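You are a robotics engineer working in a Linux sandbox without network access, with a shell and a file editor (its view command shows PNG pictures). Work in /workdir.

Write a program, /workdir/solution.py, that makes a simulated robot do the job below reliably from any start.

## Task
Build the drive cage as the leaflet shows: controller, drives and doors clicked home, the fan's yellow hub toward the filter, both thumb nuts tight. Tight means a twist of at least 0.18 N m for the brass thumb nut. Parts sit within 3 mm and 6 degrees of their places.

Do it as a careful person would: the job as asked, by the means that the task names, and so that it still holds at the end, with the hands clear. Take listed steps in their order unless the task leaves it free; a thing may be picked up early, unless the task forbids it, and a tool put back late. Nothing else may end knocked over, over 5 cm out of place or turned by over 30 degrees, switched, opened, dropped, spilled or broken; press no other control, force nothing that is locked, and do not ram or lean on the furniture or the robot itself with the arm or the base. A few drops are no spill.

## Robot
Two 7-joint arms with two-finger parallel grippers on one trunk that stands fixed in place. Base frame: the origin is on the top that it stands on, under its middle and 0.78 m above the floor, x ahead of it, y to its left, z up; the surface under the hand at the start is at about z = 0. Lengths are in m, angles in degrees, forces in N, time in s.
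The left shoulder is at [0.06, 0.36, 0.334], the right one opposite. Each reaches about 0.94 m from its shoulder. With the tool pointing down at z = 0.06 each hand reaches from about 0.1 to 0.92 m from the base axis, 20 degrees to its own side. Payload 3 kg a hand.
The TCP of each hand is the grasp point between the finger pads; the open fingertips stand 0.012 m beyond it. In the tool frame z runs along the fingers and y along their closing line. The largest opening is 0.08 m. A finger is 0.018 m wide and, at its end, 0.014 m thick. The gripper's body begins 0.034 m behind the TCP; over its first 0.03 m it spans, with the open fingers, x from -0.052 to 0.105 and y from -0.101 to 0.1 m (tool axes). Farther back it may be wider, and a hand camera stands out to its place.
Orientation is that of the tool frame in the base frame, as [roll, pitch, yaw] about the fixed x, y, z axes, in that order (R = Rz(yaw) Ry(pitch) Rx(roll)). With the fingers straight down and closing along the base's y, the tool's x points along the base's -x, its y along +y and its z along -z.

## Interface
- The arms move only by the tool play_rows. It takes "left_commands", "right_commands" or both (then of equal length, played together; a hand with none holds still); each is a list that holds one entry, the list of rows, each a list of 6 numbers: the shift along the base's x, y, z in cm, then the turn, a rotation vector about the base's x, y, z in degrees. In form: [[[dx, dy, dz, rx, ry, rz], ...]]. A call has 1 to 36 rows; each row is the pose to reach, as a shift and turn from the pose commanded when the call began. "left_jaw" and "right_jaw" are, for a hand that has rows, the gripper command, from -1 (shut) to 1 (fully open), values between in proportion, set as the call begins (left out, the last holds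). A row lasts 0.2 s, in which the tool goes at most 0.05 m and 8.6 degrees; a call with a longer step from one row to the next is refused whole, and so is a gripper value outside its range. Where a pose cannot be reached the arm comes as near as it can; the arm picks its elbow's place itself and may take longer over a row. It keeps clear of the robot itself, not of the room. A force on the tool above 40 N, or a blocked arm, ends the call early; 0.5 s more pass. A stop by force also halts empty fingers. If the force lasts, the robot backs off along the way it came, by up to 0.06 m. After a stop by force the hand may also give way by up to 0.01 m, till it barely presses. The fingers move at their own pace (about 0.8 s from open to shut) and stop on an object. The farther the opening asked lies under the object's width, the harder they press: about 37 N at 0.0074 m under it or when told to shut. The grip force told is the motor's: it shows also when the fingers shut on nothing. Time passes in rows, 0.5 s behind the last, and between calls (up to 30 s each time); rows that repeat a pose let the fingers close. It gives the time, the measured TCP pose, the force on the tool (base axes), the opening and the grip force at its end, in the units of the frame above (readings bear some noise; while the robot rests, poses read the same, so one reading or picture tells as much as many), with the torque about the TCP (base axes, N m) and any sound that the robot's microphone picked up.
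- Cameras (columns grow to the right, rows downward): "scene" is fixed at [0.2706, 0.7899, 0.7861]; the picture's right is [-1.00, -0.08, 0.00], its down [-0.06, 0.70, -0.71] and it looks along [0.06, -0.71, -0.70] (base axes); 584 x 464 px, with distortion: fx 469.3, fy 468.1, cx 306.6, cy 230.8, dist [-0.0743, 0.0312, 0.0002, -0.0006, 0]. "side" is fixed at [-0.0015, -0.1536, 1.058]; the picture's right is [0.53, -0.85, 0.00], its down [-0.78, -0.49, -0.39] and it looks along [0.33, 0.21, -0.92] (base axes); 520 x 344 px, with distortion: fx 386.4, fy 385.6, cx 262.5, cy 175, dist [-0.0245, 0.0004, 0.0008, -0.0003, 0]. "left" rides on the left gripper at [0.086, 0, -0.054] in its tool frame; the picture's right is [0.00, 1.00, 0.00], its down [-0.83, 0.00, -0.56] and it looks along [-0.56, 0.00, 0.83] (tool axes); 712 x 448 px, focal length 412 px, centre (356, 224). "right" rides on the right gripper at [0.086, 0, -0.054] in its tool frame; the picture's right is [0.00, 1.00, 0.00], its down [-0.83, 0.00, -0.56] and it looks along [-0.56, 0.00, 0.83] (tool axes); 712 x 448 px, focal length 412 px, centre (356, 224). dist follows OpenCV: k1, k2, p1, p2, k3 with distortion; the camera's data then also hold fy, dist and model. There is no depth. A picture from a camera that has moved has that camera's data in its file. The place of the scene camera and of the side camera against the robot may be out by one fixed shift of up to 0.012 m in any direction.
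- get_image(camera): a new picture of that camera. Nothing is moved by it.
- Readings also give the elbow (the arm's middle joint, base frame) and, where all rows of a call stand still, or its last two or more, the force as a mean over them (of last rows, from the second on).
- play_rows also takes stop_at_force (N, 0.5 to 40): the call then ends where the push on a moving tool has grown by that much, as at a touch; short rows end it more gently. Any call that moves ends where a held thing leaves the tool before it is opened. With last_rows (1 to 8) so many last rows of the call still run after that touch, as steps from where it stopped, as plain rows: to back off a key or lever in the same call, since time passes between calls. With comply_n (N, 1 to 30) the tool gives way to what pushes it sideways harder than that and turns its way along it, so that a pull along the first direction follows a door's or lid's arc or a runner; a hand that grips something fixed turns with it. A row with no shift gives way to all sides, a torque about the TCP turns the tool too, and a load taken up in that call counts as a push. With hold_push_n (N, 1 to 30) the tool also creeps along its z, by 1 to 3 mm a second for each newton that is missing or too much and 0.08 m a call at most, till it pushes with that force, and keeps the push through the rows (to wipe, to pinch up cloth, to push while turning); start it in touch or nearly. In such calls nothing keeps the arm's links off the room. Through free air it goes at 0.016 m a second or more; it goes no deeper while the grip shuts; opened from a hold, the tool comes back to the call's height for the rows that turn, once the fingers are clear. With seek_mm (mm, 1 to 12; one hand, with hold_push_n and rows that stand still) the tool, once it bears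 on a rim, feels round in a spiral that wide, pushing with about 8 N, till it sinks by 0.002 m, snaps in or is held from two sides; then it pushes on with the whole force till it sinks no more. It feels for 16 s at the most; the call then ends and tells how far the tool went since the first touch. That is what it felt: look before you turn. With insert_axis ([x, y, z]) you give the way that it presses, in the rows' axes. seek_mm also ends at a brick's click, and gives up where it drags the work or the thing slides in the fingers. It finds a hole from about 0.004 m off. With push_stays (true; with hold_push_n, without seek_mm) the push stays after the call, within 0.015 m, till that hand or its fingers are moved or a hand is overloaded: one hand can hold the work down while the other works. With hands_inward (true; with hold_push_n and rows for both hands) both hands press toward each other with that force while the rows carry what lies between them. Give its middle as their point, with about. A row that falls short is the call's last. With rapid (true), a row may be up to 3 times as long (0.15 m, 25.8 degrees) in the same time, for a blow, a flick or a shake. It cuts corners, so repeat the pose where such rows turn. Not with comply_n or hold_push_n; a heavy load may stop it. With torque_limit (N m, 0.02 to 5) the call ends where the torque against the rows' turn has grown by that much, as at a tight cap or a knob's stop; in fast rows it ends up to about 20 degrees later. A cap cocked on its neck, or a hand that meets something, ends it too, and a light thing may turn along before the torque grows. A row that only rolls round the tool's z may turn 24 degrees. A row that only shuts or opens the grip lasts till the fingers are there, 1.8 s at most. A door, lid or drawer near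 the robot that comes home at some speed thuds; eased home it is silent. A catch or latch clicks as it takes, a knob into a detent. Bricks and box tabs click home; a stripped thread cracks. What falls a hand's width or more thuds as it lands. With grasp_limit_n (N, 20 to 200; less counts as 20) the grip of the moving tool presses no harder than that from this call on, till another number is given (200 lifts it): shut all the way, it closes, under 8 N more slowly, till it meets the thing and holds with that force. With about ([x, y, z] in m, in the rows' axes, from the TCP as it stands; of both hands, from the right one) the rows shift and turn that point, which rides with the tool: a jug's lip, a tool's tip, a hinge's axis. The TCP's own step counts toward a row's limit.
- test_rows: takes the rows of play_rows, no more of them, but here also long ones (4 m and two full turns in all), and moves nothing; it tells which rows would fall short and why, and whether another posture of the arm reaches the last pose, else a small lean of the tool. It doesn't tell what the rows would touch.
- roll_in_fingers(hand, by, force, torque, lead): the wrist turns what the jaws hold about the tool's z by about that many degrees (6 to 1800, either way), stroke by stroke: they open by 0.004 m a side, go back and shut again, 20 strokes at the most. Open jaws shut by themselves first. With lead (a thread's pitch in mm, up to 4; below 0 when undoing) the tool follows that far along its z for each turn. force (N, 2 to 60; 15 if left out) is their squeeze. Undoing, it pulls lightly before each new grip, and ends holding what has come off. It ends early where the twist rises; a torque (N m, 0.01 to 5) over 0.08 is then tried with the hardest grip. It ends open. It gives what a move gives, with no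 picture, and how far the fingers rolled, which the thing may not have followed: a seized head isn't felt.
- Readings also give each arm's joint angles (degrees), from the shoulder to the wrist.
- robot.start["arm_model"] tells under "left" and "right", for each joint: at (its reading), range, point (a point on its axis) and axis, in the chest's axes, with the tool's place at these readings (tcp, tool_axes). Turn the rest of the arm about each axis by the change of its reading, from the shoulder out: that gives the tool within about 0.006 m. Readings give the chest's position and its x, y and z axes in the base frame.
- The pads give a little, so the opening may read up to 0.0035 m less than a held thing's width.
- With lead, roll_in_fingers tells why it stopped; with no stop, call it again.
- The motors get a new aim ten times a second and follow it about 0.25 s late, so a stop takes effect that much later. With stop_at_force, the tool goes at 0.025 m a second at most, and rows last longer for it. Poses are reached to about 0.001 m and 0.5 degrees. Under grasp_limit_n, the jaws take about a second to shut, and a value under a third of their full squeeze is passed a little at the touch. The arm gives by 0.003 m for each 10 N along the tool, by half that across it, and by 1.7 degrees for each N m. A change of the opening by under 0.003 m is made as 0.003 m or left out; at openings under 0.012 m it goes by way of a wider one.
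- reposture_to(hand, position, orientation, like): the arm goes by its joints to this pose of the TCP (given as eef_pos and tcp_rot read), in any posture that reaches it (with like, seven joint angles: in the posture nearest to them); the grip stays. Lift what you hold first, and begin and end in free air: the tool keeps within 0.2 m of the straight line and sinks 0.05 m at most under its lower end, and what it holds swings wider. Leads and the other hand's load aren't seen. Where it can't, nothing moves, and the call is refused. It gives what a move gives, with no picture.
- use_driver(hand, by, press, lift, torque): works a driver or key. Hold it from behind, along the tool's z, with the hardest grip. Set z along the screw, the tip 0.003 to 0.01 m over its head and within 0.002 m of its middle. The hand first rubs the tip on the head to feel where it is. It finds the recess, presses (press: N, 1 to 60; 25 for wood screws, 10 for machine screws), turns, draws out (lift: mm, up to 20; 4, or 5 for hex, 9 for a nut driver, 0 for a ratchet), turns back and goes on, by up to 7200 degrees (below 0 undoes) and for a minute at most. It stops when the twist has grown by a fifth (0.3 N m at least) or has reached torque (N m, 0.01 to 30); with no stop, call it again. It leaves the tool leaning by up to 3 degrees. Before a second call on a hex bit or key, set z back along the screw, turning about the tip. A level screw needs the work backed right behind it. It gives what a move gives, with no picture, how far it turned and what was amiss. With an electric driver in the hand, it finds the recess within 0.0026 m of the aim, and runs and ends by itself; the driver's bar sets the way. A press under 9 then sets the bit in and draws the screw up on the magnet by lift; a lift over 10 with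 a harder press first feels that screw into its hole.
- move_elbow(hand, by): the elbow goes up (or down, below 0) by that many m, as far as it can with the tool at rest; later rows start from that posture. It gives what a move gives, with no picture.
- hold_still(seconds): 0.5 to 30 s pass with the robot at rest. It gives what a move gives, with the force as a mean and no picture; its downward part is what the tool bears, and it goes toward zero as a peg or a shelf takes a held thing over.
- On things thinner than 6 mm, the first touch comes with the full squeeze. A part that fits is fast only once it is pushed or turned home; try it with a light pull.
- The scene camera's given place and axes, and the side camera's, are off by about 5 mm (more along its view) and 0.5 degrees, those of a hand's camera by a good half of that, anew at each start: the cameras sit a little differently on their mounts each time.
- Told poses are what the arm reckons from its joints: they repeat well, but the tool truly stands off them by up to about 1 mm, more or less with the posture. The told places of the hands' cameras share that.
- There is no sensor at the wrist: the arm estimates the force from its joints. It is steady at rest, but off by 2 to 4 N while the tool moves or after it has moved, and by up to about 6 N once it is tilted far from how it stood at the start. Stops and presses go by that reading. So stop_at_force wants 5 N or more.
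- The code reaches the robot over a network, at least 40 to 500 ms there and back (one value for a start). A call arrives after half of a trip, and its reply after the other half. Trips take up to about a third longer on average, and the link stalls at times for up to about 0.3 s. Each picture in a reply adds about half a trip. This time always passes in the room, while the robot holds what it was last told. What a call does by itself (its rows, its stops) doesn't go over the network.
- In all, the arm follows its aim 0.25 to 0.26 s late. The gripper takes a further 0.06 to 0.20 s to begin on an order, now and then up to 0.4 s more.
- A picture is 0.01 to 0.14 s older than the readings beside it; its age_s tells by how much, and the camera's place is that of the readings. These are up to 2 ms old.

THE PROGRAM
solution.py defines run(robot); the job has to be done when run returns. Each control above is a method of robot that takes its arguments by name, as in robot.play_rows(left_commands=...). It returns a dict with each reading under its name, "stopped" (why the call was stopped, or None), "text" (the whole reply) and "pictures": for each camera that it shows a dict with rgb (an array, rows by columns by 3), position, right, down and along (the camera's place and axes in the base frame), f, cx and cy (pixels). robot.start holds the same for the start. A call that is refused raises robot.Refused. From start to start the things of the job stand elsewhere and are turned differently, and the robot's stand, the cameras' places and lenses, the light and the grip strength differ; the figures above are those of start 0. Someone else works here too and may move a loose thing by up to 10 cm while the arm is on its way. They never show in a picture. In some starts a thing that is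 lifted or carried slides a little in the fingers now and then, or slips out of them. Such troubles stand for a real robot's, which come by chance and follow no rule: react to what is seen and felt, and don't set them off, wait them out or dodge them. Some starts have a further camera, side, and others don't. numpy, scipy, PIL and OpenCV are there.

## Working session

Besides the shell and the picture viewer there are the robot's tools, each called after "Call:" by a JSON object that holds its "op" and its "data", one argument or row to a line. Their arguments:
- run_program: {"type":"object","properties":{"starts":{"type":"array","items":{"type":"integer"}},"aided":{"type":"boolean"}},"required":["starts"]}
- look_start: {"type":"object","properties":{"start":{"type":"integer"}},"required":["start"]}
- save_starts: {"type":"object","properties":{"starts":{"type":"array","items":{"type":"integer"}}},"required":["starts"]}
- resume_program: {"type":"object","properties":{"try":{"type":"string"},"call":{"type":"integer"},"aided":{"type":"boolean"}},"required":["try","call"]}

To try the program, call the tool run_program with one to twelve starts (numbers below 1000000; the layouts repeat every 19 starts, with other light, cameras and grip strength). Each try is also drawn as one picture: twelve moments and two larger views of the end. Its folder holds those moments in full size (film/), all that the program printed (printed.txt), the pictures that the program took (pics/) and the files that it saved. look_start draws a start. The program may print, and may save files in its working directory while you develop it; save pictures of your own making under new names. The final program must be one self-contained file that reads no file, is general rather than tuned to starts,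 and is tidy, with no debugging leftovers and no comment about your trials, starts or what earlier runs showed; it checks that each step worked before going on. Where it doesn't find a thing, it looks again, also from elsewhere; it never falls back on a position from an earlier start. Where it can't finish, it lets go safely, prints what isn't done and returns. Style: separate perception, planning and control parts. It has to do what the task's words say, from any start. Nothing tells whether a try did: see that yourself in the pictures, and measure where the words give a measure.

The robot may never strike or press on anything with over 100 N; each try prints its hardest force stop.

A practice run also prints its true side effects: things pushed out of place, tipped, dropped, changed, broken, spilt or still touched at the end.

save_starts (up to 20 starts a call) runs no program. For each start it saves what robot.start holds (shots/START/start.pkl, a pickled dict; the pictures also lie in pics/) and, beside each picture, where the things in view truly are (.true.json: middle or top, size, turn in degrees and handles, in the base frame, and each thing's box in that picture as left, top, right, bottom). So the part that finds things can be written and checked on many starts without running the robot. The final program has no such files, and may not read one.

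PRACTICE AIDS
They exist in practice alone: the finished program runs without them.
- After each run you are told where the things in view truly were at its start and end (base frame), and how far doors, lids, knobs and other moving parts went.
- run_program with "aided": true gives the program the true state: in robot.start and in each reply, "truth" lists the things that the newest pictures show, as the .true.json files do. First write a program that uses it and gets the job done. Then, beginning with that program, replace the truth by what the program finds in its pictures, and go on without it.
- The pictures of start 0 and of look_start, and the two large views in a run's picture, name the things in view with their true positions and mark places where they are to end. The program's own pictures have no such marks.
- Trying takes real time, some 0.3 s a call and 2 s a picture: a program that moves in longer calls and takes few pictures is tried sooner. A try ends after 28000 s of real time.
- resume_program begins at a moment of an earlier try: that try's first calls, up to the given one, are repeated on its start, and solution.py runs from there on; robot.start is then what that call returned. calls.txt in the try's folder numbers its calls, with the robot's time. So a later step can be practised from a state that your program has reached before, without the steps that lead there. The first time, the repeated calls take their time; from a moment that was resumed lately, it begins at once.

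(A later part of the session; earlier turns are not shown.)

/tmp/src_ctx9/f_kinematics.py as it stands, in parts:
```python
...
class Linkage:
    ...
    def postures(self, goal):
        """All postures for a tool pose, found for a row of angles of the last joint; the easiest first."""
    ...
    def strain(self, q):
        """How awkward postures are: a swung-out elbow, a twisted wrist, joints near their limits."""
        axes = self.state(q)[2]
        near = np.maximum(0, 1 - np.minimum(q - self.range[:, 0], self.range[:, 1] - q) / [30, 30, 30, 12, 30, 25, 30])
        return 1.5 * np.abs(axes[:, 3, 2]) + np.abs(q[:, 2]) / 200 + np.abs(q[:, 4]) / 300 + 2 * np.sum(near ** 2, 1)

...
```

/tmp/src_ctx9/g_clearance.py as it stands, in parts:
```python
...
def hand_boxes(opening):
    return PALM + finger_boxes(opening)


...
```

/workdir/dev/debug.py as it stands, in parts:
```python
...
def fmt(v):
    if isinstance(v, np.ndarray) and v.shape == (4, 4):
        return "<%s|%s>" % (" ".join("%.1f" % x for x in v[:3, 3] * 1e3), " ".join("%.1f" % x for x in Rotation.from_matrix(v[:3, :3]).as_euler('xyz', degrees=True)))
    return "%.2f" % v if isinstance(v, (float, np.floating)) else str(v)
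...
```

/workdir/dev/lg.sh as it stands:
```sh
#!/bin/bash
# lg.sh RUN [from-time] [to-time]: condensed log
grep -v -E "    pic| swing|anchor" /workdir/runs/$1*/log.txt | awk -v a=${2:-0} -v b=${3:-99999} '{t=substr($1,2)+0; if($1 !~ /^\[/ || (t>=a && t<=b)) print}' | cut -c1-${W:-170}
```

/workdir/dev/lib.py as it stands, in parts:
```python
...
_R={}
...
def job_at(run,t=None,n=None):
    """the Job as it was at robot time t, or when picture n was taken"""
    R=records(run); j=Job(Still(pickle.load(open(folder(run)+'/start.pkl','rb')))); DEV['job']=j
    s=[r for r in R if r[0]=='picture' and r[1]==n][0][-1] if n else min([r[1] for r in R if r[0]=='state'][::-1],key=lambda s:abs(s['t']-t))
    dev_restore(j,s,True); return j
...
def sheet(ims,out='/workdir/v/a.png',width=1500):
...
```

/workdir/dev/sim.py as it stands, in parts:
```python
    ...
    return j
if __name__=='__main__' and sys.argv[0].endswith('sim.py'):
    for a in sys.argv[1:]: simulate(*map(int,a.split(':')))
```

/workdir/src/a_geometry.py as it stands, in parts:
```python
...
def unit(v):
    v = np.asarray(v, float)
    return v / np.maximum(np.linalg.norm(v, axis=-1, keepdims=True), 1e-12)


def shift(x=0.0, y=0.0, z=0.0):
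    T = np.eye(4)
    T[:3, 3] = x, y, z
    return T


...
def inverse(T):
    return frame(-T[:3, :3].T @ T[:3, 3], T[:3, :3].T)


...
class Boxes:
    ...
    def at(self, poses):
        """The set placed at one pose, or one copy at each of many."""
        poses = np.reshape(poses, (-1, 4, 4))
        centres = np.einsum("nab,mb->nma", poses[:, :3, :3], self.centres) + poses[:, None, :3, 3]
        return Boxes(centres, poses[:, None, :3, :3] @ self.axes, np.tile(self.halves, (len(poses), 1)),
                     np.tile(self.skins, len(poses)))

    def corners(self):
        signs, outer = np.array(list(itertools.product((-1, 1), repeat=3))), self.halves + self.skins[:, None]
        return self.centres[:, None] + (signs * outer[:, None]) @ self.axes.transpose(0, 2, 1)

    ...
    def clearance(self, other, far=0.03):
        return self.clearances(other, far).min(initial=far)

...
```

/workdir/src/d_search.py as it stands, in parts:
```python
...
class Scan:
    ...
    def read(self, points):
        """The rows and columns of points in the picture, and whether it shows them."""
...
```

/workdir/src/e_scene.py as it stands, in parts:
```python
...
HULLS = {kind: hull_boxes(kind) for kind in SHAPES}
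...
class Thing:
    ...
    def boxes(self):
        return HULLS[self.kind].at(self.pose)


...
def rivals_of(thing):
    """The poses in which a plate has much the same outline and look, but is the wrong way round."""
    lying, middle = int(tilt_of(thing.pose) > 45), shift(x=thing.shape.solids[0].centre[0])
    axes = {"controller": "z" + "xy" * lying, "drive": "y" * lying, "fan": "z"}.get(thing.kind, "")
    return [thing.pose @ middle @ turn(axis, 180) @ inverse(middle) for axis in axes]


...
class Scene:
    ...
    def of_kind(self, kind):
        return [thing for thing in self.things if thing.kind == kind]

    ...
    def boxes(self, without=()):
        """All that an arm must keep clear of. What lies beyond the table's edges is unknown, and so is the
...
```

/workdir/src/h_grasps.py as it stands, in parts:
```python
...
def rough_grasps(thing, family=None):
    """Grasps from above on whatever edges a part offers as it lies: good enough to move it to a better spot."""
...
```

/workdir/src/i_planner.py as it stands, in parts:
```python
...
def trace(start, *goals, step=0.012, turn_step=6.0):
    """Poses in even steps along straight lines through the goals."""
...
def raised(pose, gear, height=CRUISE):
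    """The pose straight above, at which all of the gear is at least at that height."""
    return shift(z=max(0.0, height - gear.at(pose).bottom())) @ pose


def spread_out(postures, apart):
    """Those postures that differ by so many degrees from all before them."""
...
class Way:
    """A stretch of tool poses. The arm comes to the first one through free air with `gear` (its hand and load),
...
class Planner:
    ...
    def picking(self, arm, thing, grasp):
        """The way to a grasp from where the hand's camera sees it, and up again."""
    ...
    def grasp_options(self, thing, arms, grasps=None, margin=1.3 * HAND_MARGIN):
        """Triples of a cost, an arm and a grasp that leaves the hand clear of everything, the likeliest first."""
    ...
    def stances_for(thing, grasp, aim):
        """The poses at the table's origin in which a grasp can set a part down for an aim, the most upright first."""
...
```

View /workdir/v/a.png

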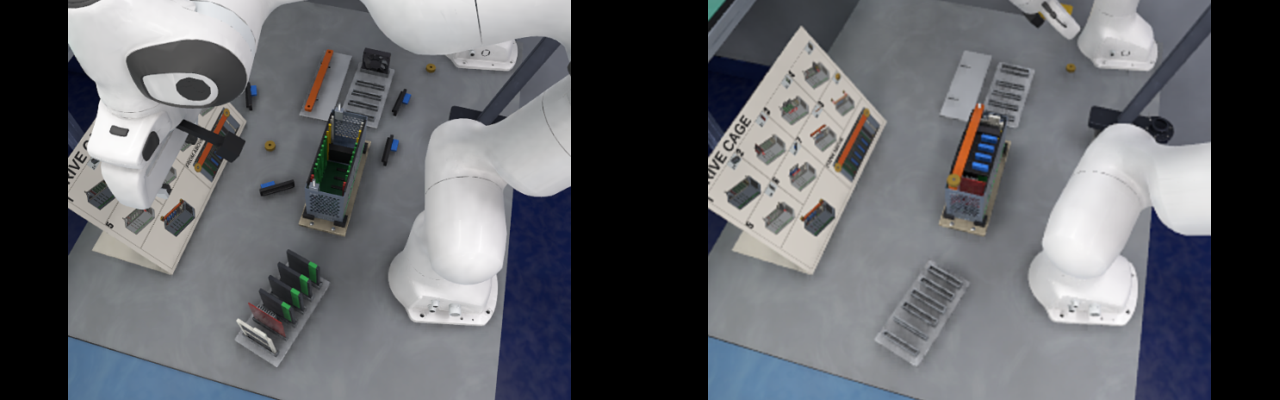

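```bash
cd /workdir && cat > /tmp/t1.py <<'E'
exec(open('/workdir/dev/lib.py').read())
j=job_at('039_start39',t=1300); _R.clear(); P=j.planner
nut=[t for t in j.scene.of_kind('nut') if t.place is None][0]
room=P.room()
R=rough_grasps(nut); print(len(R))
O=P.grasp_options(nut,j.arms,R); print(len(O))
import collections
seen=set()
for c,arm,g in O:
    k=(arm.hand,g.family[1:3])
    if k in seen: continue
    seen.add(k)
    tool=nut.pose@g.hold
    qs=arm.linkage.postures(tool)
    gaps=arm.body.gaps(qs[:,None],P.room([nut]),0.02)[:,0] if len(qs) else []
    if len(qs) and max(gaps)>0.003:
        w=P.picking(arm,nut,g)
        print(arm.hand,g.family,fmt(tool),len(qs),np.round(arm.linkage.strain(qs).min(),2), np.round(max(gaps)*1e3,1), w and round(w.cost,2), len(P.stances_for(nut,g,'elsewhere')))
E
OMP_NUM_THREADS=1 python3 /tmp/t1.py; grep -h "nut 0\.\|nut 1\." runs/028_start1/log.txt | head -6;  grep -h "pick nut" runs/028_start1/log.txt runs/023_start1/log.txt | cut -c1-200
```

```text
54384
196
right ('rough', (270, 'level'), -10, 0) <134.2 -232.8 18.9|180.0 10.0 86.0> 43 0.72 20.0 None 1
right ('rough', (240, 'level'), -10, 0) <135.1 -233.1 18.9|180.0 10.0 56.0> 48 0.83 20.0 None 1
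right ('rough', (210, 'level'), -10, 5) <135.7 -233.8 18.9|180.0 10.0 31.0> 44 0.72 20.0 None 1
right ('rough', (30, 'level'), 20, 0) <135.7 -233.8 15.9|-180.0 -20.0 -154.0> 23 1.65 20.0 None 1
right ('rough', (240, 'level'), -20, 0) <135.1 -233.1 15.9|180.0 20.0 56.0> 46 1.65 20.0 None 1
right ('rough', (270, 'level'), -20, 0) <134.2 -232.8 15.9|180.0 20.0 86.0> 46 1.33 20.0 None 1
right ('rough', (30, 'level'), 10, 0) <140.6 -231.4 15.9|-180.0 -10.0 -154.0> 34 0.94 20.0 None 1
right ('rough', (90, 'level'), 20, 12) <134.4 -230.3 18.9|180.0 -20.0 -82.0> 40 1.17 20.0 None 1
right ('rough', (210, 'level'), -20, 20) <135.7 -233.8 15.9|180.0 20.0 46.0> 43 1.55 20.0 None 1
right ('rough', (120, 'level'), 20, -20) <133.4 -233.0 15.9|180.0 -20.0 -84.0> 42 1.12 20.0 None 1
right ('rough', (300, 'level'), -20, -20) <133.4 -233.0 15.9|180.0 20.0 96.0> 52 1.12 20.0 None 1
right ('rough', (30, 'level'), 34, 0) <138.0 -232.7 15.9|-180.0 -34.0 -154.0> 11 1.9 8.7 None 1
right ('rough', (60, 'level'), 34, 0) <136.5 -231.0 15.9|-180.0 -34.0 -124.0> 18 1.8 20.0 None 1
right ('rough', (90, 'level'), 34, 0) <134.4 -230.3 15.9|-180.0 -34.0 -94.0> 7 1.83 20.0 None 1
left ('rough', (270, 'level'), -10, 0) <134.2 -232.8 18.9|180.0 10.0 86.0> 35 0.03 20.0 None 1
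left ('rough', (240, 'level'), -10, 0) <135.1 -233.1 18.9|180.0 10.0 56.0> 40 0.1 20.0 None 1
right ('rough', (120, 'level'), 34, -12) <132.2 -230.7 15.9|180.0 -34.0 -76.0> 4 2.29 10.7 None 1
right ('rough', (90, 'level'), 10, 12) <134.8 -224.5 15.9|180.0 -10.0 -82.0> 42 0.59 20.0 None 1
right ('rough', (300, 'level'), -10, -20) <131.0 -228.1 18.9|180.0 10.0 96.0> 44 0.67 20.0 None 1
left ('rough', (210, 'level'), -10, 5) <135.7 -233.8 18.9|180.0 10.0 31.0> 38 0.09 20.0 None 1
left ('rough', (30, 'level'), 20, 0) <135.7 -233.8 15.9|-180.0 -20.0 -154.0> 30 0.2 20.0 None 1
left ('rough', (240, 'level'), -20, 0) <135.1 -233.1 15.9|180.0 20.0 56.0> 51 0.25 20.0 None 1
left ('rough', (270, 'level'), -20, 0) <134.2 -232.8 15.9|180.0 20.0 86.0> 60 0.17 20.0 None 1
right ('rough', (0, 'level'), 20, 20) <141.3 -235.1 18.9|-180.0 -20.0 -164.0> 20 1.65 20.0 None 1
right ('rough', (0, 'level'), 10, 20) <144.2 -235.3 18.9|-180.0 -10.0 -164.0> 35 1.03 20.0 None 1
right ('rough', (180, 'level'), -10, 20) <144.2 -235.3 18.9|180.0 10.0 16.0> 43 0.64 20.0 None 1
right ('rough', (180, 'level'), -20, 12) <144.2 -235.3 15.9|180.0 20.0 8.0> 34 0.89 20.0 None 1
right ('rough', (60, 'level'), 46, 0) <134.1 -234.6 15.9|-180.0 -46.0 -124.0> 46 0.25 20.0 1.25 1
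right ('rough', (90, 'level'), 46, 0) <134.1 -234.6 15.9|180.0 -46.0 -94.0> 43 0.4 20.0 None 1
right ('rough', (30, 'level'), 46, 0) <135.7 -233.8 15.9|-180.0 -46.0 -154.0> 44 0.43 20.0 None 1
left ('rough', (30, 'level'), 10, 0) <140.6 -231.4 15.9|-180.0 -10.0 -154.0> 19 0.12 20.0 None 1
left ('rough', (90, 'level'), 20, 12) <134.4 -230.3 18.9|180.0 -20.0 -82.0> 57 0.01 20.0 None 1
left ('rough', (210, 'level'), -20, 20) <135.7 -233.8 15.9|180.0 20.0 46.0> 45 0.22 20.0 None 1
left ('rough', (120, 'level'), 20, -20) <133.4 -233.0 15.9|180.0 -20.0 -84.0> 57 0.02 20.0 None 1
left ('rough', (300, 'level'), -20, -20) <133.4 -233.0 15.9|180.0 20.0 96.0> 61 0.02 20.0 None 1
left ('rough', (30, 'level'), 34, 0) <138.0 -232.7 15.9|-180.0 -34.0 -154.0> 36 0.29 20.0 None 1
left ('rough', (60, 'level'), 34, 0) <136.5 -231.0 15.9|-180.0 -34.0 -124.0> 103 0.94 20.0 None 1
left ('rough', (90, 'level'), 34, 0) <134.4 -230.3 15.9|-180.0 -34.0 -94.0> 89 0.49 20.0 None 1
right ('rough', (0, 'level'), 46, 20) <144.2 -235.3 18.9|-180.0 -46.0 -164.0> 45 0.49 20.0 2.87 1
left ('rough', (120, 'level'), 34, -12) <132.2 -230.7 15.9|180.0 -34.0 -76.0> 93 0.69 20.0 None 1
left ('rough', (90, 'level'), 10, 12) <134.8 -224.5 15.9|180.0 -10.0 -82.0> 25 0.0 20.0 None 1
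left ('rough', (300, 'level'), -10, -20) <131.0 -228.1 18.9|180.0 10.0 96.0> 32 0.03 20.0 None 1
left ('rough', (0, 'level'), 20, 20) <141.3 -235.1 18.9|-180.0 -20.0 -164.0> 32 0.17 20.0 None 1
left ('rough', (0, 'level'), 10, 20) <144.2 -235.3 18.9|-180.0 -10.0 -164.0> 23 0.11 20.0 None 1
left ('rough', (180, 'level'), -10, 20) <144.2 -235.3 18.9|180.0 10.0 16.0> 33 0.11 20.0 None 1
left ('rough', (180, 'level'), -20, 12) <144.2 -235.3 15.9|180.0 20.0 8.0> 34 0.12 20.0 None 1
left ('rough', (60, 'level'), 46, 0) <134.1 -234.6 15.9|-180.0 -46.0 -124.0> 174 0.41 20.0 None 1
left ('rough', (90, 'level'), 46, 0) <134.1 -234.6 15.9|180.0 -46.0 -94.0> 54 1.59 20.0 None 1
left ('rough', (30, 'level'), 46, 0) <135.7 -233.8 15.9|-180.0 -46.0 -154.0> 38 0.35 20.0 None 1
left ('rough', (0, 'level'), 34, 20) <141.3 -235.1 18.9|-180.0 -34.0 -164.0> 34 0.29 20.0 None 1
left ('rough', (0, 'level'), 46, 20) <144.2 -235.3 18.9|-180.0 -46.0 -164.0> 35 0.33 20.0 None 1
[67 168]     nut 0.76 <467.8 126.7 6.3|0.5 4.3 0.1> err [-0.2 -0.3 -0.7] yaw 16.0 tilt 0
[67 168]     nut 0.83 <134.4 -233.7 7.4|4.0 0.9 16.3> err [-0.6  1.3  0.4] yaw 66.0 tilt 0
[114 184]     nut 0.76 <467.8 126.7 6.3|0.5 4.3 0.1> err [-0.2 -0.3 -0.7] yaw 16.0 tilt 0
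[114 184]     nut 0.83 <134.4 -233.7 7.4|4.0 0.9 16.3> err [-0.6  1.3  0.4] yaw 66.0 tilt 0
[1026 615] track nut 0.69 44 <0.9 0.2 0.2|0.2 -4.2 -9.6>
[1032 617] track nut 0.77 108 <0.2 -0.0 0.2|-0.3 0.2 4.5>
[1020 613] pick nut right <467.8 126.7 6.3|0.5 4.3 0.1> hold <0.0 0.0 10.0|180.0 0.0 -150.0> 0.04
[1253 748] pick nut right <134.4 -233.7 7.4|4.0 0.9 16.3> hold <6.2 4.1 10.2|-174.5 -47.8 -144.0> 0.04
[1288 791] pick nut right <134.9 -234.8 6.5|0.2 -0.2 16.3> hold <0.0 0.0 9.6|-180.0 -46.3 -140.0> 0.04
[1324 836] pick nut right <134.9 -234.4 6.5|0.2 -0.2 16.3> hold <0.0 0.0 9.6|-180.0 -46.3 -140.0> 0.05
[1364 880] pick nut right <134.9 -234.5 6.5|0.2 -0.2 16.3> hold <0.0 0.0 9.6|180.0 -46.3 -140.0> 0.05
[1402 928] pick nut right <134.1 -235.5 3.5|1.3 -0.7 16.3> hold <0.2 0.3 13.8|-179.5 -47.4 -130.3> 0.04
[1472 955] pick nut right <510.0 -325.0 6.5|0.0 0.0 0.0> hold <0.0 0.0 7.5|180.0 0.0 180.0> 0.04
[176 93] pick nut right <468.1 126.7 6.1|-0.4 4.2 0.8> hold <0.0 0.0 10.0|180.0 0.0 180.0> 0.04
[435 206] pick nut left <134.2 -234.2 6.0|2.8 -0.6 15.1> hold <0.3 0.6 15.1|177.7 21.9 29.2> 0.04
[442 209] pick nut left <134.2 -234.2 6.0|2.8 -0.6 15.1> hold <-2.7 -4.5 11.4|179.0 22.8 59.6> 0.04
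[448 213] pick nut left <134.2 -234.2 6.0|2.8 -0.6 15.1> hold <0.3 0.6 15.1|177.7 21.9 29.2> 0.04
[453 216] pick nut left <134.2 -234.2 6.0|2.8 -0.6 15.1> hold <-2.7 -4.5 11.4|179.0 22.8 59.6> 0.04
[458 220] pick nut left <134.2 -234.2 6.0|2.8 -0.6 15.1> hold <0.3 0.6 15.1|177.7 21.9 29.2> 0.04
[464 223] pick nut left <134.2 -234.2 6.0|2.8 -0.6 15.1> hold <-2.7 -4.5 11.4|179.0 22.8 59.6> 0.04
[469 227] pick nut left <134.2 -234.2 6.0|2.8 -0.6 15.1> hold <0.3 0.6 15.1|177.7 21.9 29.2> 0.04
[474 230] pick nut left <134.2 -234.2 6.0|2.8 -0.6 15.1> hold <-2.7 -4.5 11.4|179.0 22.8 59.6> 0.04
[479 234] pick nut left <134.2 -234.2 6.0|2.8 -0.6 15.1> hold <0.3 0.6 15.1|177.7 21.9 29.2> 0.04
[485 237] pick nut left <134.2 -234.2 6.0|2.8 -0.6 15.1> hold <-2.7 -4.5 11.4|179.0 22.8 59.6> 0.04
```

```bash
cd /workdir && cat > /tmp/t1.py <<'E'
exec(open('/workdir/dev/lib.py').read())
j=job_at('039_start39',t=1300); _R.clear(); P=j.planner
nut=[t for t in j.scene.of_kind('nut') if t.place is None][0]
room=P.room(); others=P.room([nut])
R=rough_grasps(nut)
O=P.grasp_options(nut,j.arms,R)
seen=set(); n=0
for c,arm,g in O:
    k=(arm.hand,g.family[1:3])
    if k in seen: continue
    seen.add(k); n+=1
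    tool=nut.pose@g.hold; hand=hand_boxes(g.opening)
    top = raised(tool, HULLS['nut'].at(inverse(g.hold)) + hand)
    back, up = -tool[:3, 2], np.array([0, 0, 1.0]); out=[]
    for away in (back * max(0.11, 0.2 - tool[2, 3]), back * 0.11, unit(back + up) * 0.12, up * 0.12):
        entry = shift(*away) @ tool
        head=hand.at(entry).clearance(room); c1=hand.at(trace(entry, tool)).clearance(room); c2=hand.at(trace(tool, top)).clearance(others)
        way=Way(arm,[entry,tool,top],hand)
        paths=P.paths(way,spread_out(arm.linkage.postures(entry),8))
        gp=arm.body.gaps(paths,room,.018).min(1).max() if len(paths) else -1
        out.append('h%.0f c%.0f n%d g%.0f'%(head*1e3,c1*1e3,len(paths),gp*1e3))
    if n<26 or g.family[2]>30: print(arm.hand,g.family[1][0],g.family[2],'up%.0f'%(c2*1e3),' | '.join(out))
E
OMP_NUM_THREADS=1 python3 /tmp/t1.py
```

```text
right 270 -10 up15 h30 c3 n0 g-1000 | h30 c3 n0 g-1000 | h30 c3 n0 g-1000 | h30 c3 n0 g-1000
right 240 -10 up15 h30 c2 n0 g-1000 | h30 c2 n0 g-1000 | h30 c2 n0 g-1000 | h30 c2 n0 g-1000
right 210 -10 up9 h30 c2 n0 g-1000 | h30 c2 n0 g-1000 | h30 c2 n0 g-1000 | h30 c2 n0 g-1000
right 30 20 up4 h30 c2 n0 g-1000 | h27 c2 n0 g-1000 | h17 c2 n0 g-1000 | h7 c2 n0 g-1000
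right 240 -20 up14 h30 c2 n0 g-1000 | h30 c2 n0 g-1000 | h30 c2 n0 g-1000 | h30 c2 n0 g-1000
right 270 -20 up14 h30 c2 n0 g-1000 | h30 c2 n0 g-1000 | h30 c2 n0 g-1000 | h30 c2 n0 g-1000
right 30 10 up2 h18 c2 n0 g-1000 | h12 c2 n0 g-1000 | h8 c2 n0 g-1000 | h4 c2 n0 g-1000
right 90 20 up8 h30 c3 n0 g-1000 | h30 c3 n0 g-1000 | h21 c3 n0 g-1000 | h12 c3 n0 g-1000
right 210 -20 up14 h30 c2 n0 g-1000 | h30 c2 n0 g-1000 | h30 c2 n0 g-1000 | h30 c2 n0 g-1000
right 120 20 up5 h30 c2 n0 g-1000 | h27 c2 n0 g-1000 | h16 c2 n0 g-1000 | h7 c2 n0 g-1000
right 300 -20 up5 h30 c2 n0 g-1000 | h30 c2 n0 g-1000 | h30 c2 n0 g-1000 | h30 c2 n0 g-1000
right 30 34 up5 h30 c1 n0 g-1000 | h30 c1 n0 g-1000 | h30 c1 n0 g-1000 | h19 c1 n0 g-1000
right 60 34 up11 h30 c1 n3 g-86 | h30 c1 n3 g-70 | h30 c1 n4 g-44 | h11 c1 n1 g-23
right 90 34 up13 h27 c1 n2 g-75 | h30 c1 n2 g-75 | h30 c1 n2 g-74 | h13 c1 n0 g-1000
left 270 -10 up15 h30 c3 n26 g18 | h30 c3 n21 g18 | h30 c3 n18 g18 | h30 c3 n20 g18
left 240 -10 up15 h30 c2 n25 g18 | h30 c2 n28 g18 | h30 c2 n25 g18 | h30 c2 n24 g18
right 120 34 up7 h6 c1 n0 g-1000 | h30 c1 n0 g-1000 | h30 c1 n0 g-1000 | h25 c1 n0 g-1000
right 90 10 up3 h19 c3 n0 g-1000 | h11 c3 n0 g-1000 | h11 c3 n0 g-1000 | h11 c3 n0 g-1000
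right 300 -10 up2 h30 c2 n0 g-1000 | h30 c2 n0 g-1000 | h30 c2 n0 g-1000 | h30 c2 n0 g-1000
left 210 -10 up9 h30 c2 n26 g18 | h30 c2 n26 g18 | h30 c2 n25 g18 | h30 c2 n25 g18
left 30 20 up4 h30 c2 n22 g18 | h27 c2 n21 g18 | h17 c2 n20 g18 | h7 c2 n22 g18
left 240 -20 up14 h30 c2 n27 g18 | h30 c2 n25 g18 | h30 c2 n24 g18 | h30 c2 n25 g18
left 270 -20 up14 h30 c2 n23 g18 | h30 c2 n20 g18 | h30 c2 n22 g18 | h30 c2 n21 g18
right 0 20 up3 h30 c3 n0 g-1000 | h30 c3 n0 g-1000 | h26 c3 n0 g-1000 | h19 c3 n0 g-1000
right 0 10 up7 h24 c2 n0 g-1000 | h21 c2 n0 g-1000 | h19 c2 n0 g-1000 | h16 c2 n0 g-1000
right 60 46 up13 h30 c1 n21 g18 | h30 c1 n23 g18 | h30 c1 n21 g18 | h29 c1 n13 g18
right 90 46 up12 h18 c1 n13 g-37 | h30 c1 n17 g-28 | h30 c1 n14 g-38 | h28 c1 n13 g-18
right 30 46 up2 h30 c1 n17 g-26 | h30 c1 n18 g-33 | h30 c1 n16 g-36 | h30 c1 n15 g-35
right 0 34 up1 h30 c1 n0 g-1000 | h30 c1 n0 g-1000 | h30 c1 n0 g-1000 | h26 c1 n0 g-1000
right 120 46 up5 h-36 c-35 n6 g-47 | h3 c3 n6 g-47 | h30 c3 n6 g-38 | h30 c3 n9 g2
left 30 34 up5 h30 c1 n17 g18 | h30 c1 n19 g18 | h30 c1 n18 g18 | h19 c1 n15 g18
left 60 34 up11 h30 c1 n17 g18 | h30 c1 n22 g18 | h30 c1 n23 g18 | h11 c1 n25 g18
left 90 34 up13 h27 c1 n38 g18 | h30 c1 n30 g18 | h30 c1 n41 g18 | h13 c1 n39 g18
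right 0 46 up3 h30 c3 n16 g5 | h30 c3 n16 g2 | h30 c3 n15 g18 | h30 c3 n14 g-20
left 120 34 up7 h6 c1 n32 g-7 | h30 c1 n22 g6 | h30 c1 n30 g18 | h25 c1 n29 g18
left 60 46 up13 h30 c1 n29 g18 | h30 c1 n32 g18 | h30 c1 n36 g18 | h29 c1 n38 g18
left 90 46 up12 h18 c1 n21 g18 | h30 c1 n22 g18 | h30 c1 n22 g18 | h28 c1 n23 g18
left 30 46 up2 h30 c1 n17 g18 | h30 c1 n21 g18 | h30 c1 n21 g18 | h30 c1 n21 g18
left 0 34 up1 h30 c1 n16 g18 | h30 c1 n16 g18 | h30 c1 n19 g18 | h26 c1 n19 g18
left 120 46 up5 h-36 c-35 n16 g-42 | h3 c3 n20 g-41 | h30 c3 n20 g-32 | h30 c3 n22 g-0
left 0 46 up3 h30 c3 n20 g18 | h30 c3 n20 g18 | h30 c3 n20 g18 | h30 c3 n20 g18
```

```bash
cd /workdir && cat > /tmp/t2.py <<'E'
exec(open('/workdir/dev/lib.py').read())
def top_view(j,centre,half=0.22,res=0.0006,extra=()):
    n=int(2*half/res); im=np.full((n,n,3),255,np.uint8)
    def px(X): return np.c_[(centre[1]+half-X[:,1])/res,(centre[0]+half-X[:,0])/res].astype(np.int32)
    for t in sorted(j.scene.things,key=lambda t:t.boxes().corners()[...,2].max()):
        for c in t.boxes().corners():
            cv2.polylines(im,[cv2.convexHull(px(c))],True,(0,0,0) if not t.kind.endswith('rest') else (160,160,160),1)
        cv2.putText(im,'%s %d'%(t.kind[:5],t.boxes().corners()[...,2].max()*1e3),tuple(int(v) for v in px(t.pose[None,:3,3])[0]),0,.4,(200,0,0))
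    for B in extra:
        for c in B.corners(): cv2.polylines(im,[cv2.convexHull(px(c))],True,(0,0,255),1)
    return im
if __name__=='__main__':
    j=job_at('039_start42',t=700); _R.clear()
    c=j.scene.of_kind('controller')[0]; print(fmt(c.pose))
    a=top_view(j,c.pose[:2,3]); b=cv2.imread(sorted(glob.glob('/workdir/runs/039_start42/film/*'))[-1])
    sheet([a,b])
E
OMP_NUM_THREADS=1 python3 /tmp/t2.py; W=140 dev/lg.sh 039_start42 100 420 | grep -v -E "tumbled|err \[.*\] yaw.*tilt 0$|    (drive|door|nut|fan|bar|filter|cage|leaflet)" | head -40
```

```text
<333.9 216.3 4.1|-94.4 89.7 48.4>
[104 293] track controller 0.72 160 <-0.3 0.4 -0.0|0.2 0.4 -1.0>
[104 293]       truth controller err [-0.2 -0.5  0. ] yaw -54.0 tilt 1
[107 295] track controller 0.73 266 <-0.0 -0.1 0.0|-0.0 0.0 0.0>
[107 295]       truth controller err [-0.3 -0.5  0.1] yaw -54.0 tilt 1
[112 296]  grip 7.60 8.00 [-0.4 -0.6  0.5]
[115 298]    ! play_rows stopped in row 4 (left hand): the held thing left the tool; the commanded pose is now the measured one  [-0.9  0.1 
[115 298] TROUBLE the left arm was stopped: stopped in row 4 (left hand): the held thing left the tool; the commanded pose is now the measur
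[115 298] === fill controller -72.80
[116 298]    ! play_rows  {'heard': 'thud'} [-0.9  0.7 -1. ] [ 0.5 -0.4  0.5]
[124 303] facing controller [(np.int64(1555), np.int64(0)), (np.int64(362), np.int64(3)), (np.int64(1331), np.int64(3))]
[124 303] found controller 0.45 <333.8 216.5 3.5|-111.9 89.2 30.9>
[124 304] track controller 0.75 418 <-0.5 -0.2 0.2|0.2 -0.2 0.6>
[134 307] track controller 0.73 374 <-0.0 0.3 -0.4|0.1 -0.1 -0.0>
[142 320] fallen controller <333.9 216.2 4.0|-85.2 89.9 57.3> (0.8671567367777093, 954, np.float64(0.20028913897078718)) <333.7 216.2 4.5|-9
[142 320]       truth controller err [-0.2  0.2 -0.9] yaw 36.0 tilt 90
[142 320]       truth controller err [-0.2  0.2 -0.9] yaw 36.0 tilt 90
[150 323] facing controller [(np.int64(806), np.int64(23)), (np.int64(208), np.int64(7)), (np.int64(1234), np.int64(39))]
[159 330] track controller 0.76 385 <0.1 -0.0 -0.1|0.2 -0.1 0.2>
[159 330]       truth controller err [-0.1  0.1 -1. ] yaw 36.0 tilt 90
[164 332] track drive 0.90 304 <0.6 -0.4 0.0|-0.0 -0.1 0.2>
[170 334] track drive 0.86 345 <0.6 -0.5 -0.1|-0.1 -0.1 0.5>
[175 337] track drive 0.90 324 <0.6 -0.1 -0.1|0.2 -0.1 -0.1>
[181 339] track drive 0.85 285 <0.7 -0.6 -0.1|-0.0 -0.3 -0.1>
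[181 339] TROUBLE no hand can take it as it lies
[181 339] === fill controller -72.80
[196 353] track controller 0.74 381 <-0.0 -0.1 -0.3|-0.0 0.0 -0.0>
[204 364] fallen controller <334.2 216.1 4.0|-98.9 89.9 43.8> (0.8525994452957696, 933, np.float64(0.20369636212003187)) <333.8 216.2 4.5|-1
[204 364]       truth controller err [-0.1  0.2 -0.9] yaw 36.0 tilt 90
[216 368] track drive 0.86 320 <-0.2 0.1 -0.1|0.0 0.1 -0.1>
[222 370] track drive 0.87 358 <0.0 -0.0 0.0|-0.0 0.0 0.0>
[227 372] track drive 0.91 335 <-0.3 -0.0 0.0|-0.0 0.0 -0.0>
[233 374] track drive 0.89 317 <0.1 0.2 -0.1|0.0 -0.0 0.1>
[233 374] TROUBLE no hand can take it as it lies
[233 374] === fill controller -72.80
[240 376] facing controller [(np.int64(888), np.int64(23)), (np.int64(351), np.int64(0)), (np.int64(1149), np.int64(2))]
[254 388] track controller 0.78 394 <0.1 0.0 0.2|0.1 -0.0 0.2>
[254 388]       truth controller err [-0.2  0.3 -1. ] yaw 36.0 tilt 90
[259 390] track drive 0.83 307 <0.2 0.0 0.0|-0.0 -0.0 0.3>
[264 393] track drive 0.90 367 <0.1 -0.1 0.0|-0.1 -0.0 -0.3>
[270 395] track drive 0.91 337 <0.3 0.0 -0.0|0.1 0.0 0.0>
```

View /workdir/v/a.png

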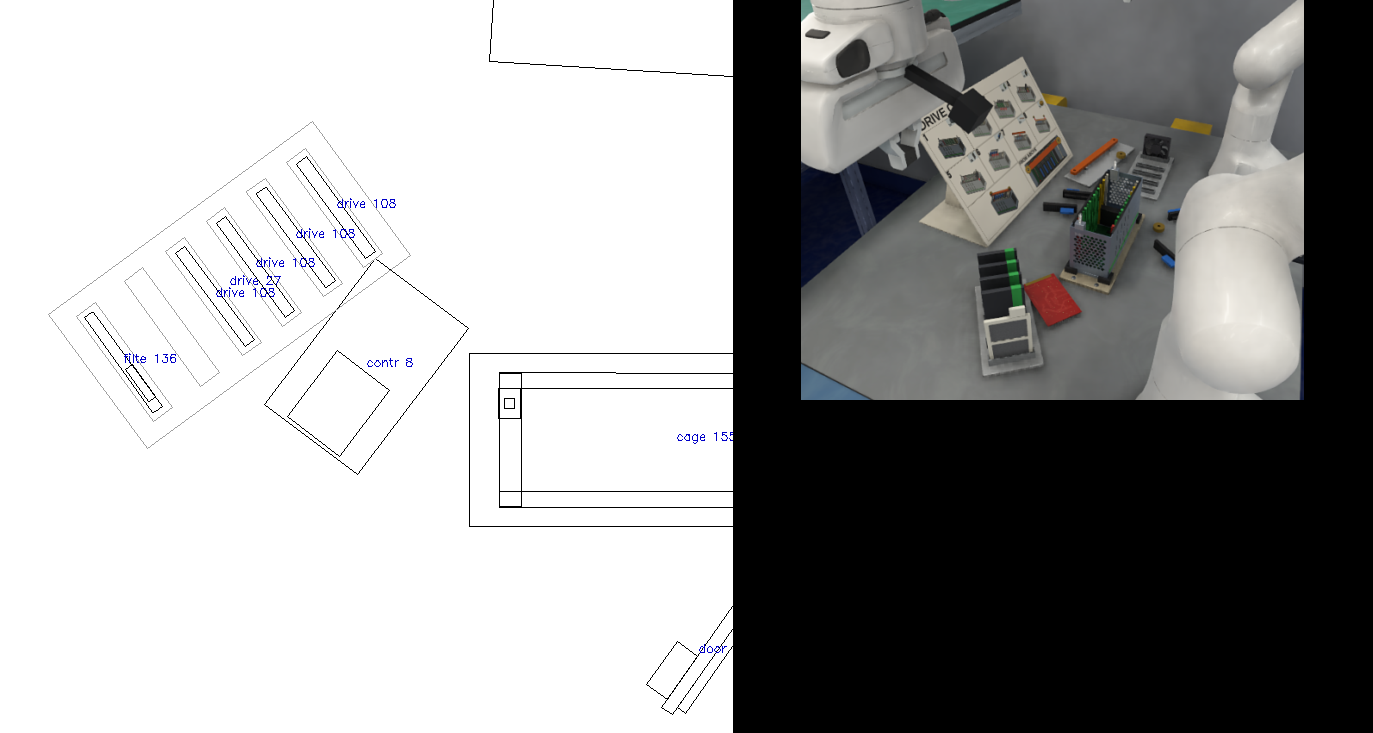

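```bash
cd /workdir && grep -l "dragged" runs/*/log.txt; for r in $(grep -l "dragged" runs/*/log.txt | grep -v 039_start39); do echo $r; grep -E -A9 "\] drag " $r | grep -E "drag|found|FORCE|fallen" | cut -c1-190 | head -14; done; echo; grep -c "left the tool" runs/03[2-9]*/log.txt | grep -v ":0"
```

```text
runs/039_start39/log.txt

runs/032_start4/log.txt:2
runs/032_start8/log.txt:2
runs/036_start3/log.txt:4
runs/037_start14/log.txt:2
runs/038_start22/log.txt:2
runs/038_start31/log.txt:2
runs/038_start34/log.txt:2
runs/039_start40/log.txt:8
runs/039_start42/log.txt:2
runs/039_start47/log.txt:4
```

```bash
cd /workdir && for f in runs/03[2-9]*/log.txt runs/02[4-8]*/log.txt; do awk -v f=$(basename $(dirname $f)) '/\] pick /{k=$4} /left the tool/&&/play_rows|reposture/{printf "%s:%s@%s ", f,k,substr($1,2)}' $f; done; echo; ls -d runs/02[4-8]* runs/03[2-9]* | wc -l; cat dev/x_drop.py
```

```text
032_start4:door@1009 032_start8:nut@1212 036_start3:drive@200 036_start3:drive@403 037_start14:door@1994 038_start22:nut@1360 038_start31:door@924 038_start34:controller@122 039_start40:drive@366 039_start40:door@838 039_start40:door@875 039_start40:door@935 039_start42:controller@115 039_start47:door@1212 039_start47:nut@2380 027_start0:door@553 028_start2:controller@104 028_start6:fan@450 028_start8:door@504 
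68
ATTEMPTS = 7
def real_run(robot):
    job = Job(robot); log_begin(job, robot); m = job.motion
    rnd = np.random.default_rng(int(np.asarray(robot.start['pictures']['left']['rgb']).sum()) % 100000)
    todo = {}
    plain_move = Motion.move
    def move(self, arm, *goals, **k):
        result = plain_move(self, arm, *goals, **k)
        if arm.load and todo.get('drop') and arm.load.kind == todo['kind']:
            todo.pop('drop'); mode = rnd.choice(['low', 'low', 'mid', 'high'])
            big = arm.load.kind in ('controller', 'drive', 'filter', 'fan', 'bar')
            up = {'low': 0.0, 'mid': rnd.uniform(0.02, 0.06), 'high': rnd.uniform(0.1, 0.15)}[mode]
            jerk = rnd.normal(size=2) * {'low': 0.003, 'mid': 0.008, 'high': 0.03}[mode]
            tilt = rnd.normal(size=2) * {'low': 2 if big else 8, 'mid': 6 if big else 12, 'high': 10}[mode]
            log('SABOTAGE', arm.load.kind, mode, up, jerk * 1e3, tilt)
            try:
                if up: plain_move(self, arm, shift(z=up) @ arm.aim, guard=15)
                plain_move(self, arm, shift(*jerk) @ arm.aim @ turn('x', tilt[0]) @ turn('y', tilt[1]), guard=15)
            except Trouble as t: log('sabotage trouble', t)
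            plain_move(self, arm, arm.aim, opening=min(0.08, arm.gap + 0.012))
            plain_move(self, arm, shift(z=0.03) @ arm.aim)
            plain_move(self, arm, arm.aim, opening=0.0)
            raise Trouble('DROPPED')
        return result
    Motion.move = move
    if not job.scene.surveyed: job.surveyor.survey([place.kind for place in job.places])
    for index in DROP_PLACES:
        if index < job.done: continue
        place = job.places[index]; job.done = index; todo.update(drop=not (robot.start['t'] > 1 and not todo), kind=place.kind); t0 = DEV['t']
        try: job.fill(place); log('RESULT ok', place.kind, DEV['t'] - t0)
        except Trouble as trouble:
            log('RESULT FAILED', place.kind, trouble); print('FAILED', place.kind); job.finish(); job.scene.lost.clear()
        except Exception: log('RESULT CRASH', traceback.format_exc()); print('CRASH'); job.finish(); job.scene.lost.clear()
        if place.kind == 'drive' and len([t for t in job.scene.of_kind('drive') if t.place is None and tilt_of(t.pose) > 10]): log('RESULT a fallen drive is left')
    job.finish()
DROP_PLACES = (0, 1, 2, 3, 4, 5, 6, 7, 8, 11, 12)
import builtins
print = lambda *a, **k: builtins.print(*a, **k) if 'file' in k else None
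```

```bash
cd /workdir && grep -v -E " swing|anchor|tumbled" runs/039_start47/log.txt | awk '{t=substr($1,2)+0; if(t>=2365 && t<=2470) print}' | cut -c1-150 | head -60; sed -n 1,238p src/c_edges.py | grep -n -E "^def |^class |    def "
```

```text
[2370 1211]     pic 272 right
[2370 1211] track nut 0.87 135 <0.3 -0.0 0.3|-0.0 -0.0 2.1>
[2370 1211]       truth nut err [ 0.3  0.  -0.2] yaw 111.0 tilt 0
[2376 1213]  grip 25.00 25.62 [0.8 1.  0. ]
[2380 1214]    ! play_rows stopped in row 6 (right hand): the held thing left the tool; the commanded pose is now the measured one  [ 1.1 -0.4  0.2] [
[2380 1214] TROUBLE the right arm was stopped: stopped in row 6 (right hand): the held thing left the tool; the commanded pose is now the measured one
[2380 1214] === fill nut 100.00
[2385 1216]     pic 273 right
[2388 1217]     pic 274 right
[2388 1217] found nut 0.67 <489.2 -224.4 3.0|0.7 0.1 1.9>
[2388 1217] track nut 0.81 129 <-1.2 0.2 3.4|-0.7 -0.2 -3.8>
[2388 1217]       truth nut err [-1.  -0.3 -0.6] yaw -56.0 tilt 180
[2388 1217] pick nut right <488.0 -224.3 6.4|-0.0 -0.0 -1.9> hold <0.0 0.0 7.5|180.0 0.0 -150.0> 0.04
[2392 1218]     pic 275 right
[2392 1218] track nut 0.78 69 <0.1 -0.2 0.1|0.0 0.0 -1.5>
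[2392 1218]       truth nut err [-0.8 -0.5 -0.5] yaw -56.0 tilt 180
[2398 1220]     pic 276 right
[2398 1220] track nut 0.79 138 <1.0 0.6 -3.3|-0.3 0.9 -6.1>
[2398 1220]       truth nut err [ 0.2  0.  -3.8] yaw -56.0 tilt 180
[2404 1221]  grip 24.80 25.60 [ 0.9 -0.2  1.1]
[2413 1225]  observer <262.2 149.4 325.2|-179.9 20.8 90.0>
[2413 1225]     pic 277 right
[2413 1226]     pic 278 left
[2413 1228]  held 0.55 33 <-2.9 -1.4 1.2|-60.0 56.1 -34.5>
[2413 1228]       truth nut err [-3.  -1.4 -2.2] yaw -45.0 tilt 179
[2426 1232]    ! play_rows  {'right hand out of reach, approached as far as the arm can': "row 5 (row 5: the arm would meet the robot's body; short by
[2426 1232] TROUBLE the right arm fell short
[2426 1232] === fill nut 100.00
[2429 1233] TROUBLE there is no free way for the right arm
[2429 1233] === fill nut 100.00
[2432 1234] TROUBLE there is no free way for the right arm
[2432 1234] === fill nut 100.00
[2435 1235] TROUBLE there is no free way for the right arm
[2435 1235] === fill nut 100.00
[2437 1236] TROUBLE there is no free way for the right arm
[2437 1236] === fill nut 100.00
[2440 1237] TROUBLE there is no free way for the right arm
[2440 1237] === fill nut 100.00
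[2443 1238] TROUBLE there is no free way for the right arm
[2443 1238] === fill nut 100.00
[2446 1239] TROUBLE there is no free way for the right arm
[2446 1239] === fill nut 100.00
[2448 1241] TROUBLE there is no free way for the right arm
[2448 1241] === fill nut 100.00
[2451 1242] TROUBLE there is no free way for the right arm
[2451 1242] === fill nut 100.00
[2454 1243] TROUBLE there is no free way for the right arm
[2454 1243] === fill nut 100.00
[2457 1245] TROUBLE there is no free way for the right arm
[2457 1245] === fill nut 100.00
[2460 1246] TROUBLE there is no free way for the right arm
7:def table_colour(rgb):
15:class Picture:
19:    def __init__(self, data, hand, tool, gap, hands=(), robot=()):
25:    def balance(self, grey):
34:    def project(self, points):
38:    def rays(self, pixels):
42:    def shows(self, pixels, border=0):
46:class Sight:
49:    def __init__(self, picture, camera, others=(), up=(0.0, 0.0, 1.0)):
52:    def render(self, bodies, pixels):
72:class Outline:
77:    def __init__(self, shape, pose, sight):
114:    def pixels(self, pose):
117:    def search(self, pose, radius):
142:    def misses(self, pose):
145:    def equations(self, pose, scale):
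155:    def matched(self, pose, within=1.2):
159:class Fit:
162:    def __init__(self, pose, outlines):
173:def fit_pose(shape, pose, sights, slack, radii=(6, 3, 2), axes=np.eye(3)):
196:def find_mount(told, fingers):
198:    def merit(mount):
208:def fit_mount(mount, told, fingers, sights=(), cage=np.eye(4), radii=(5, 3, 2, 2)):
```

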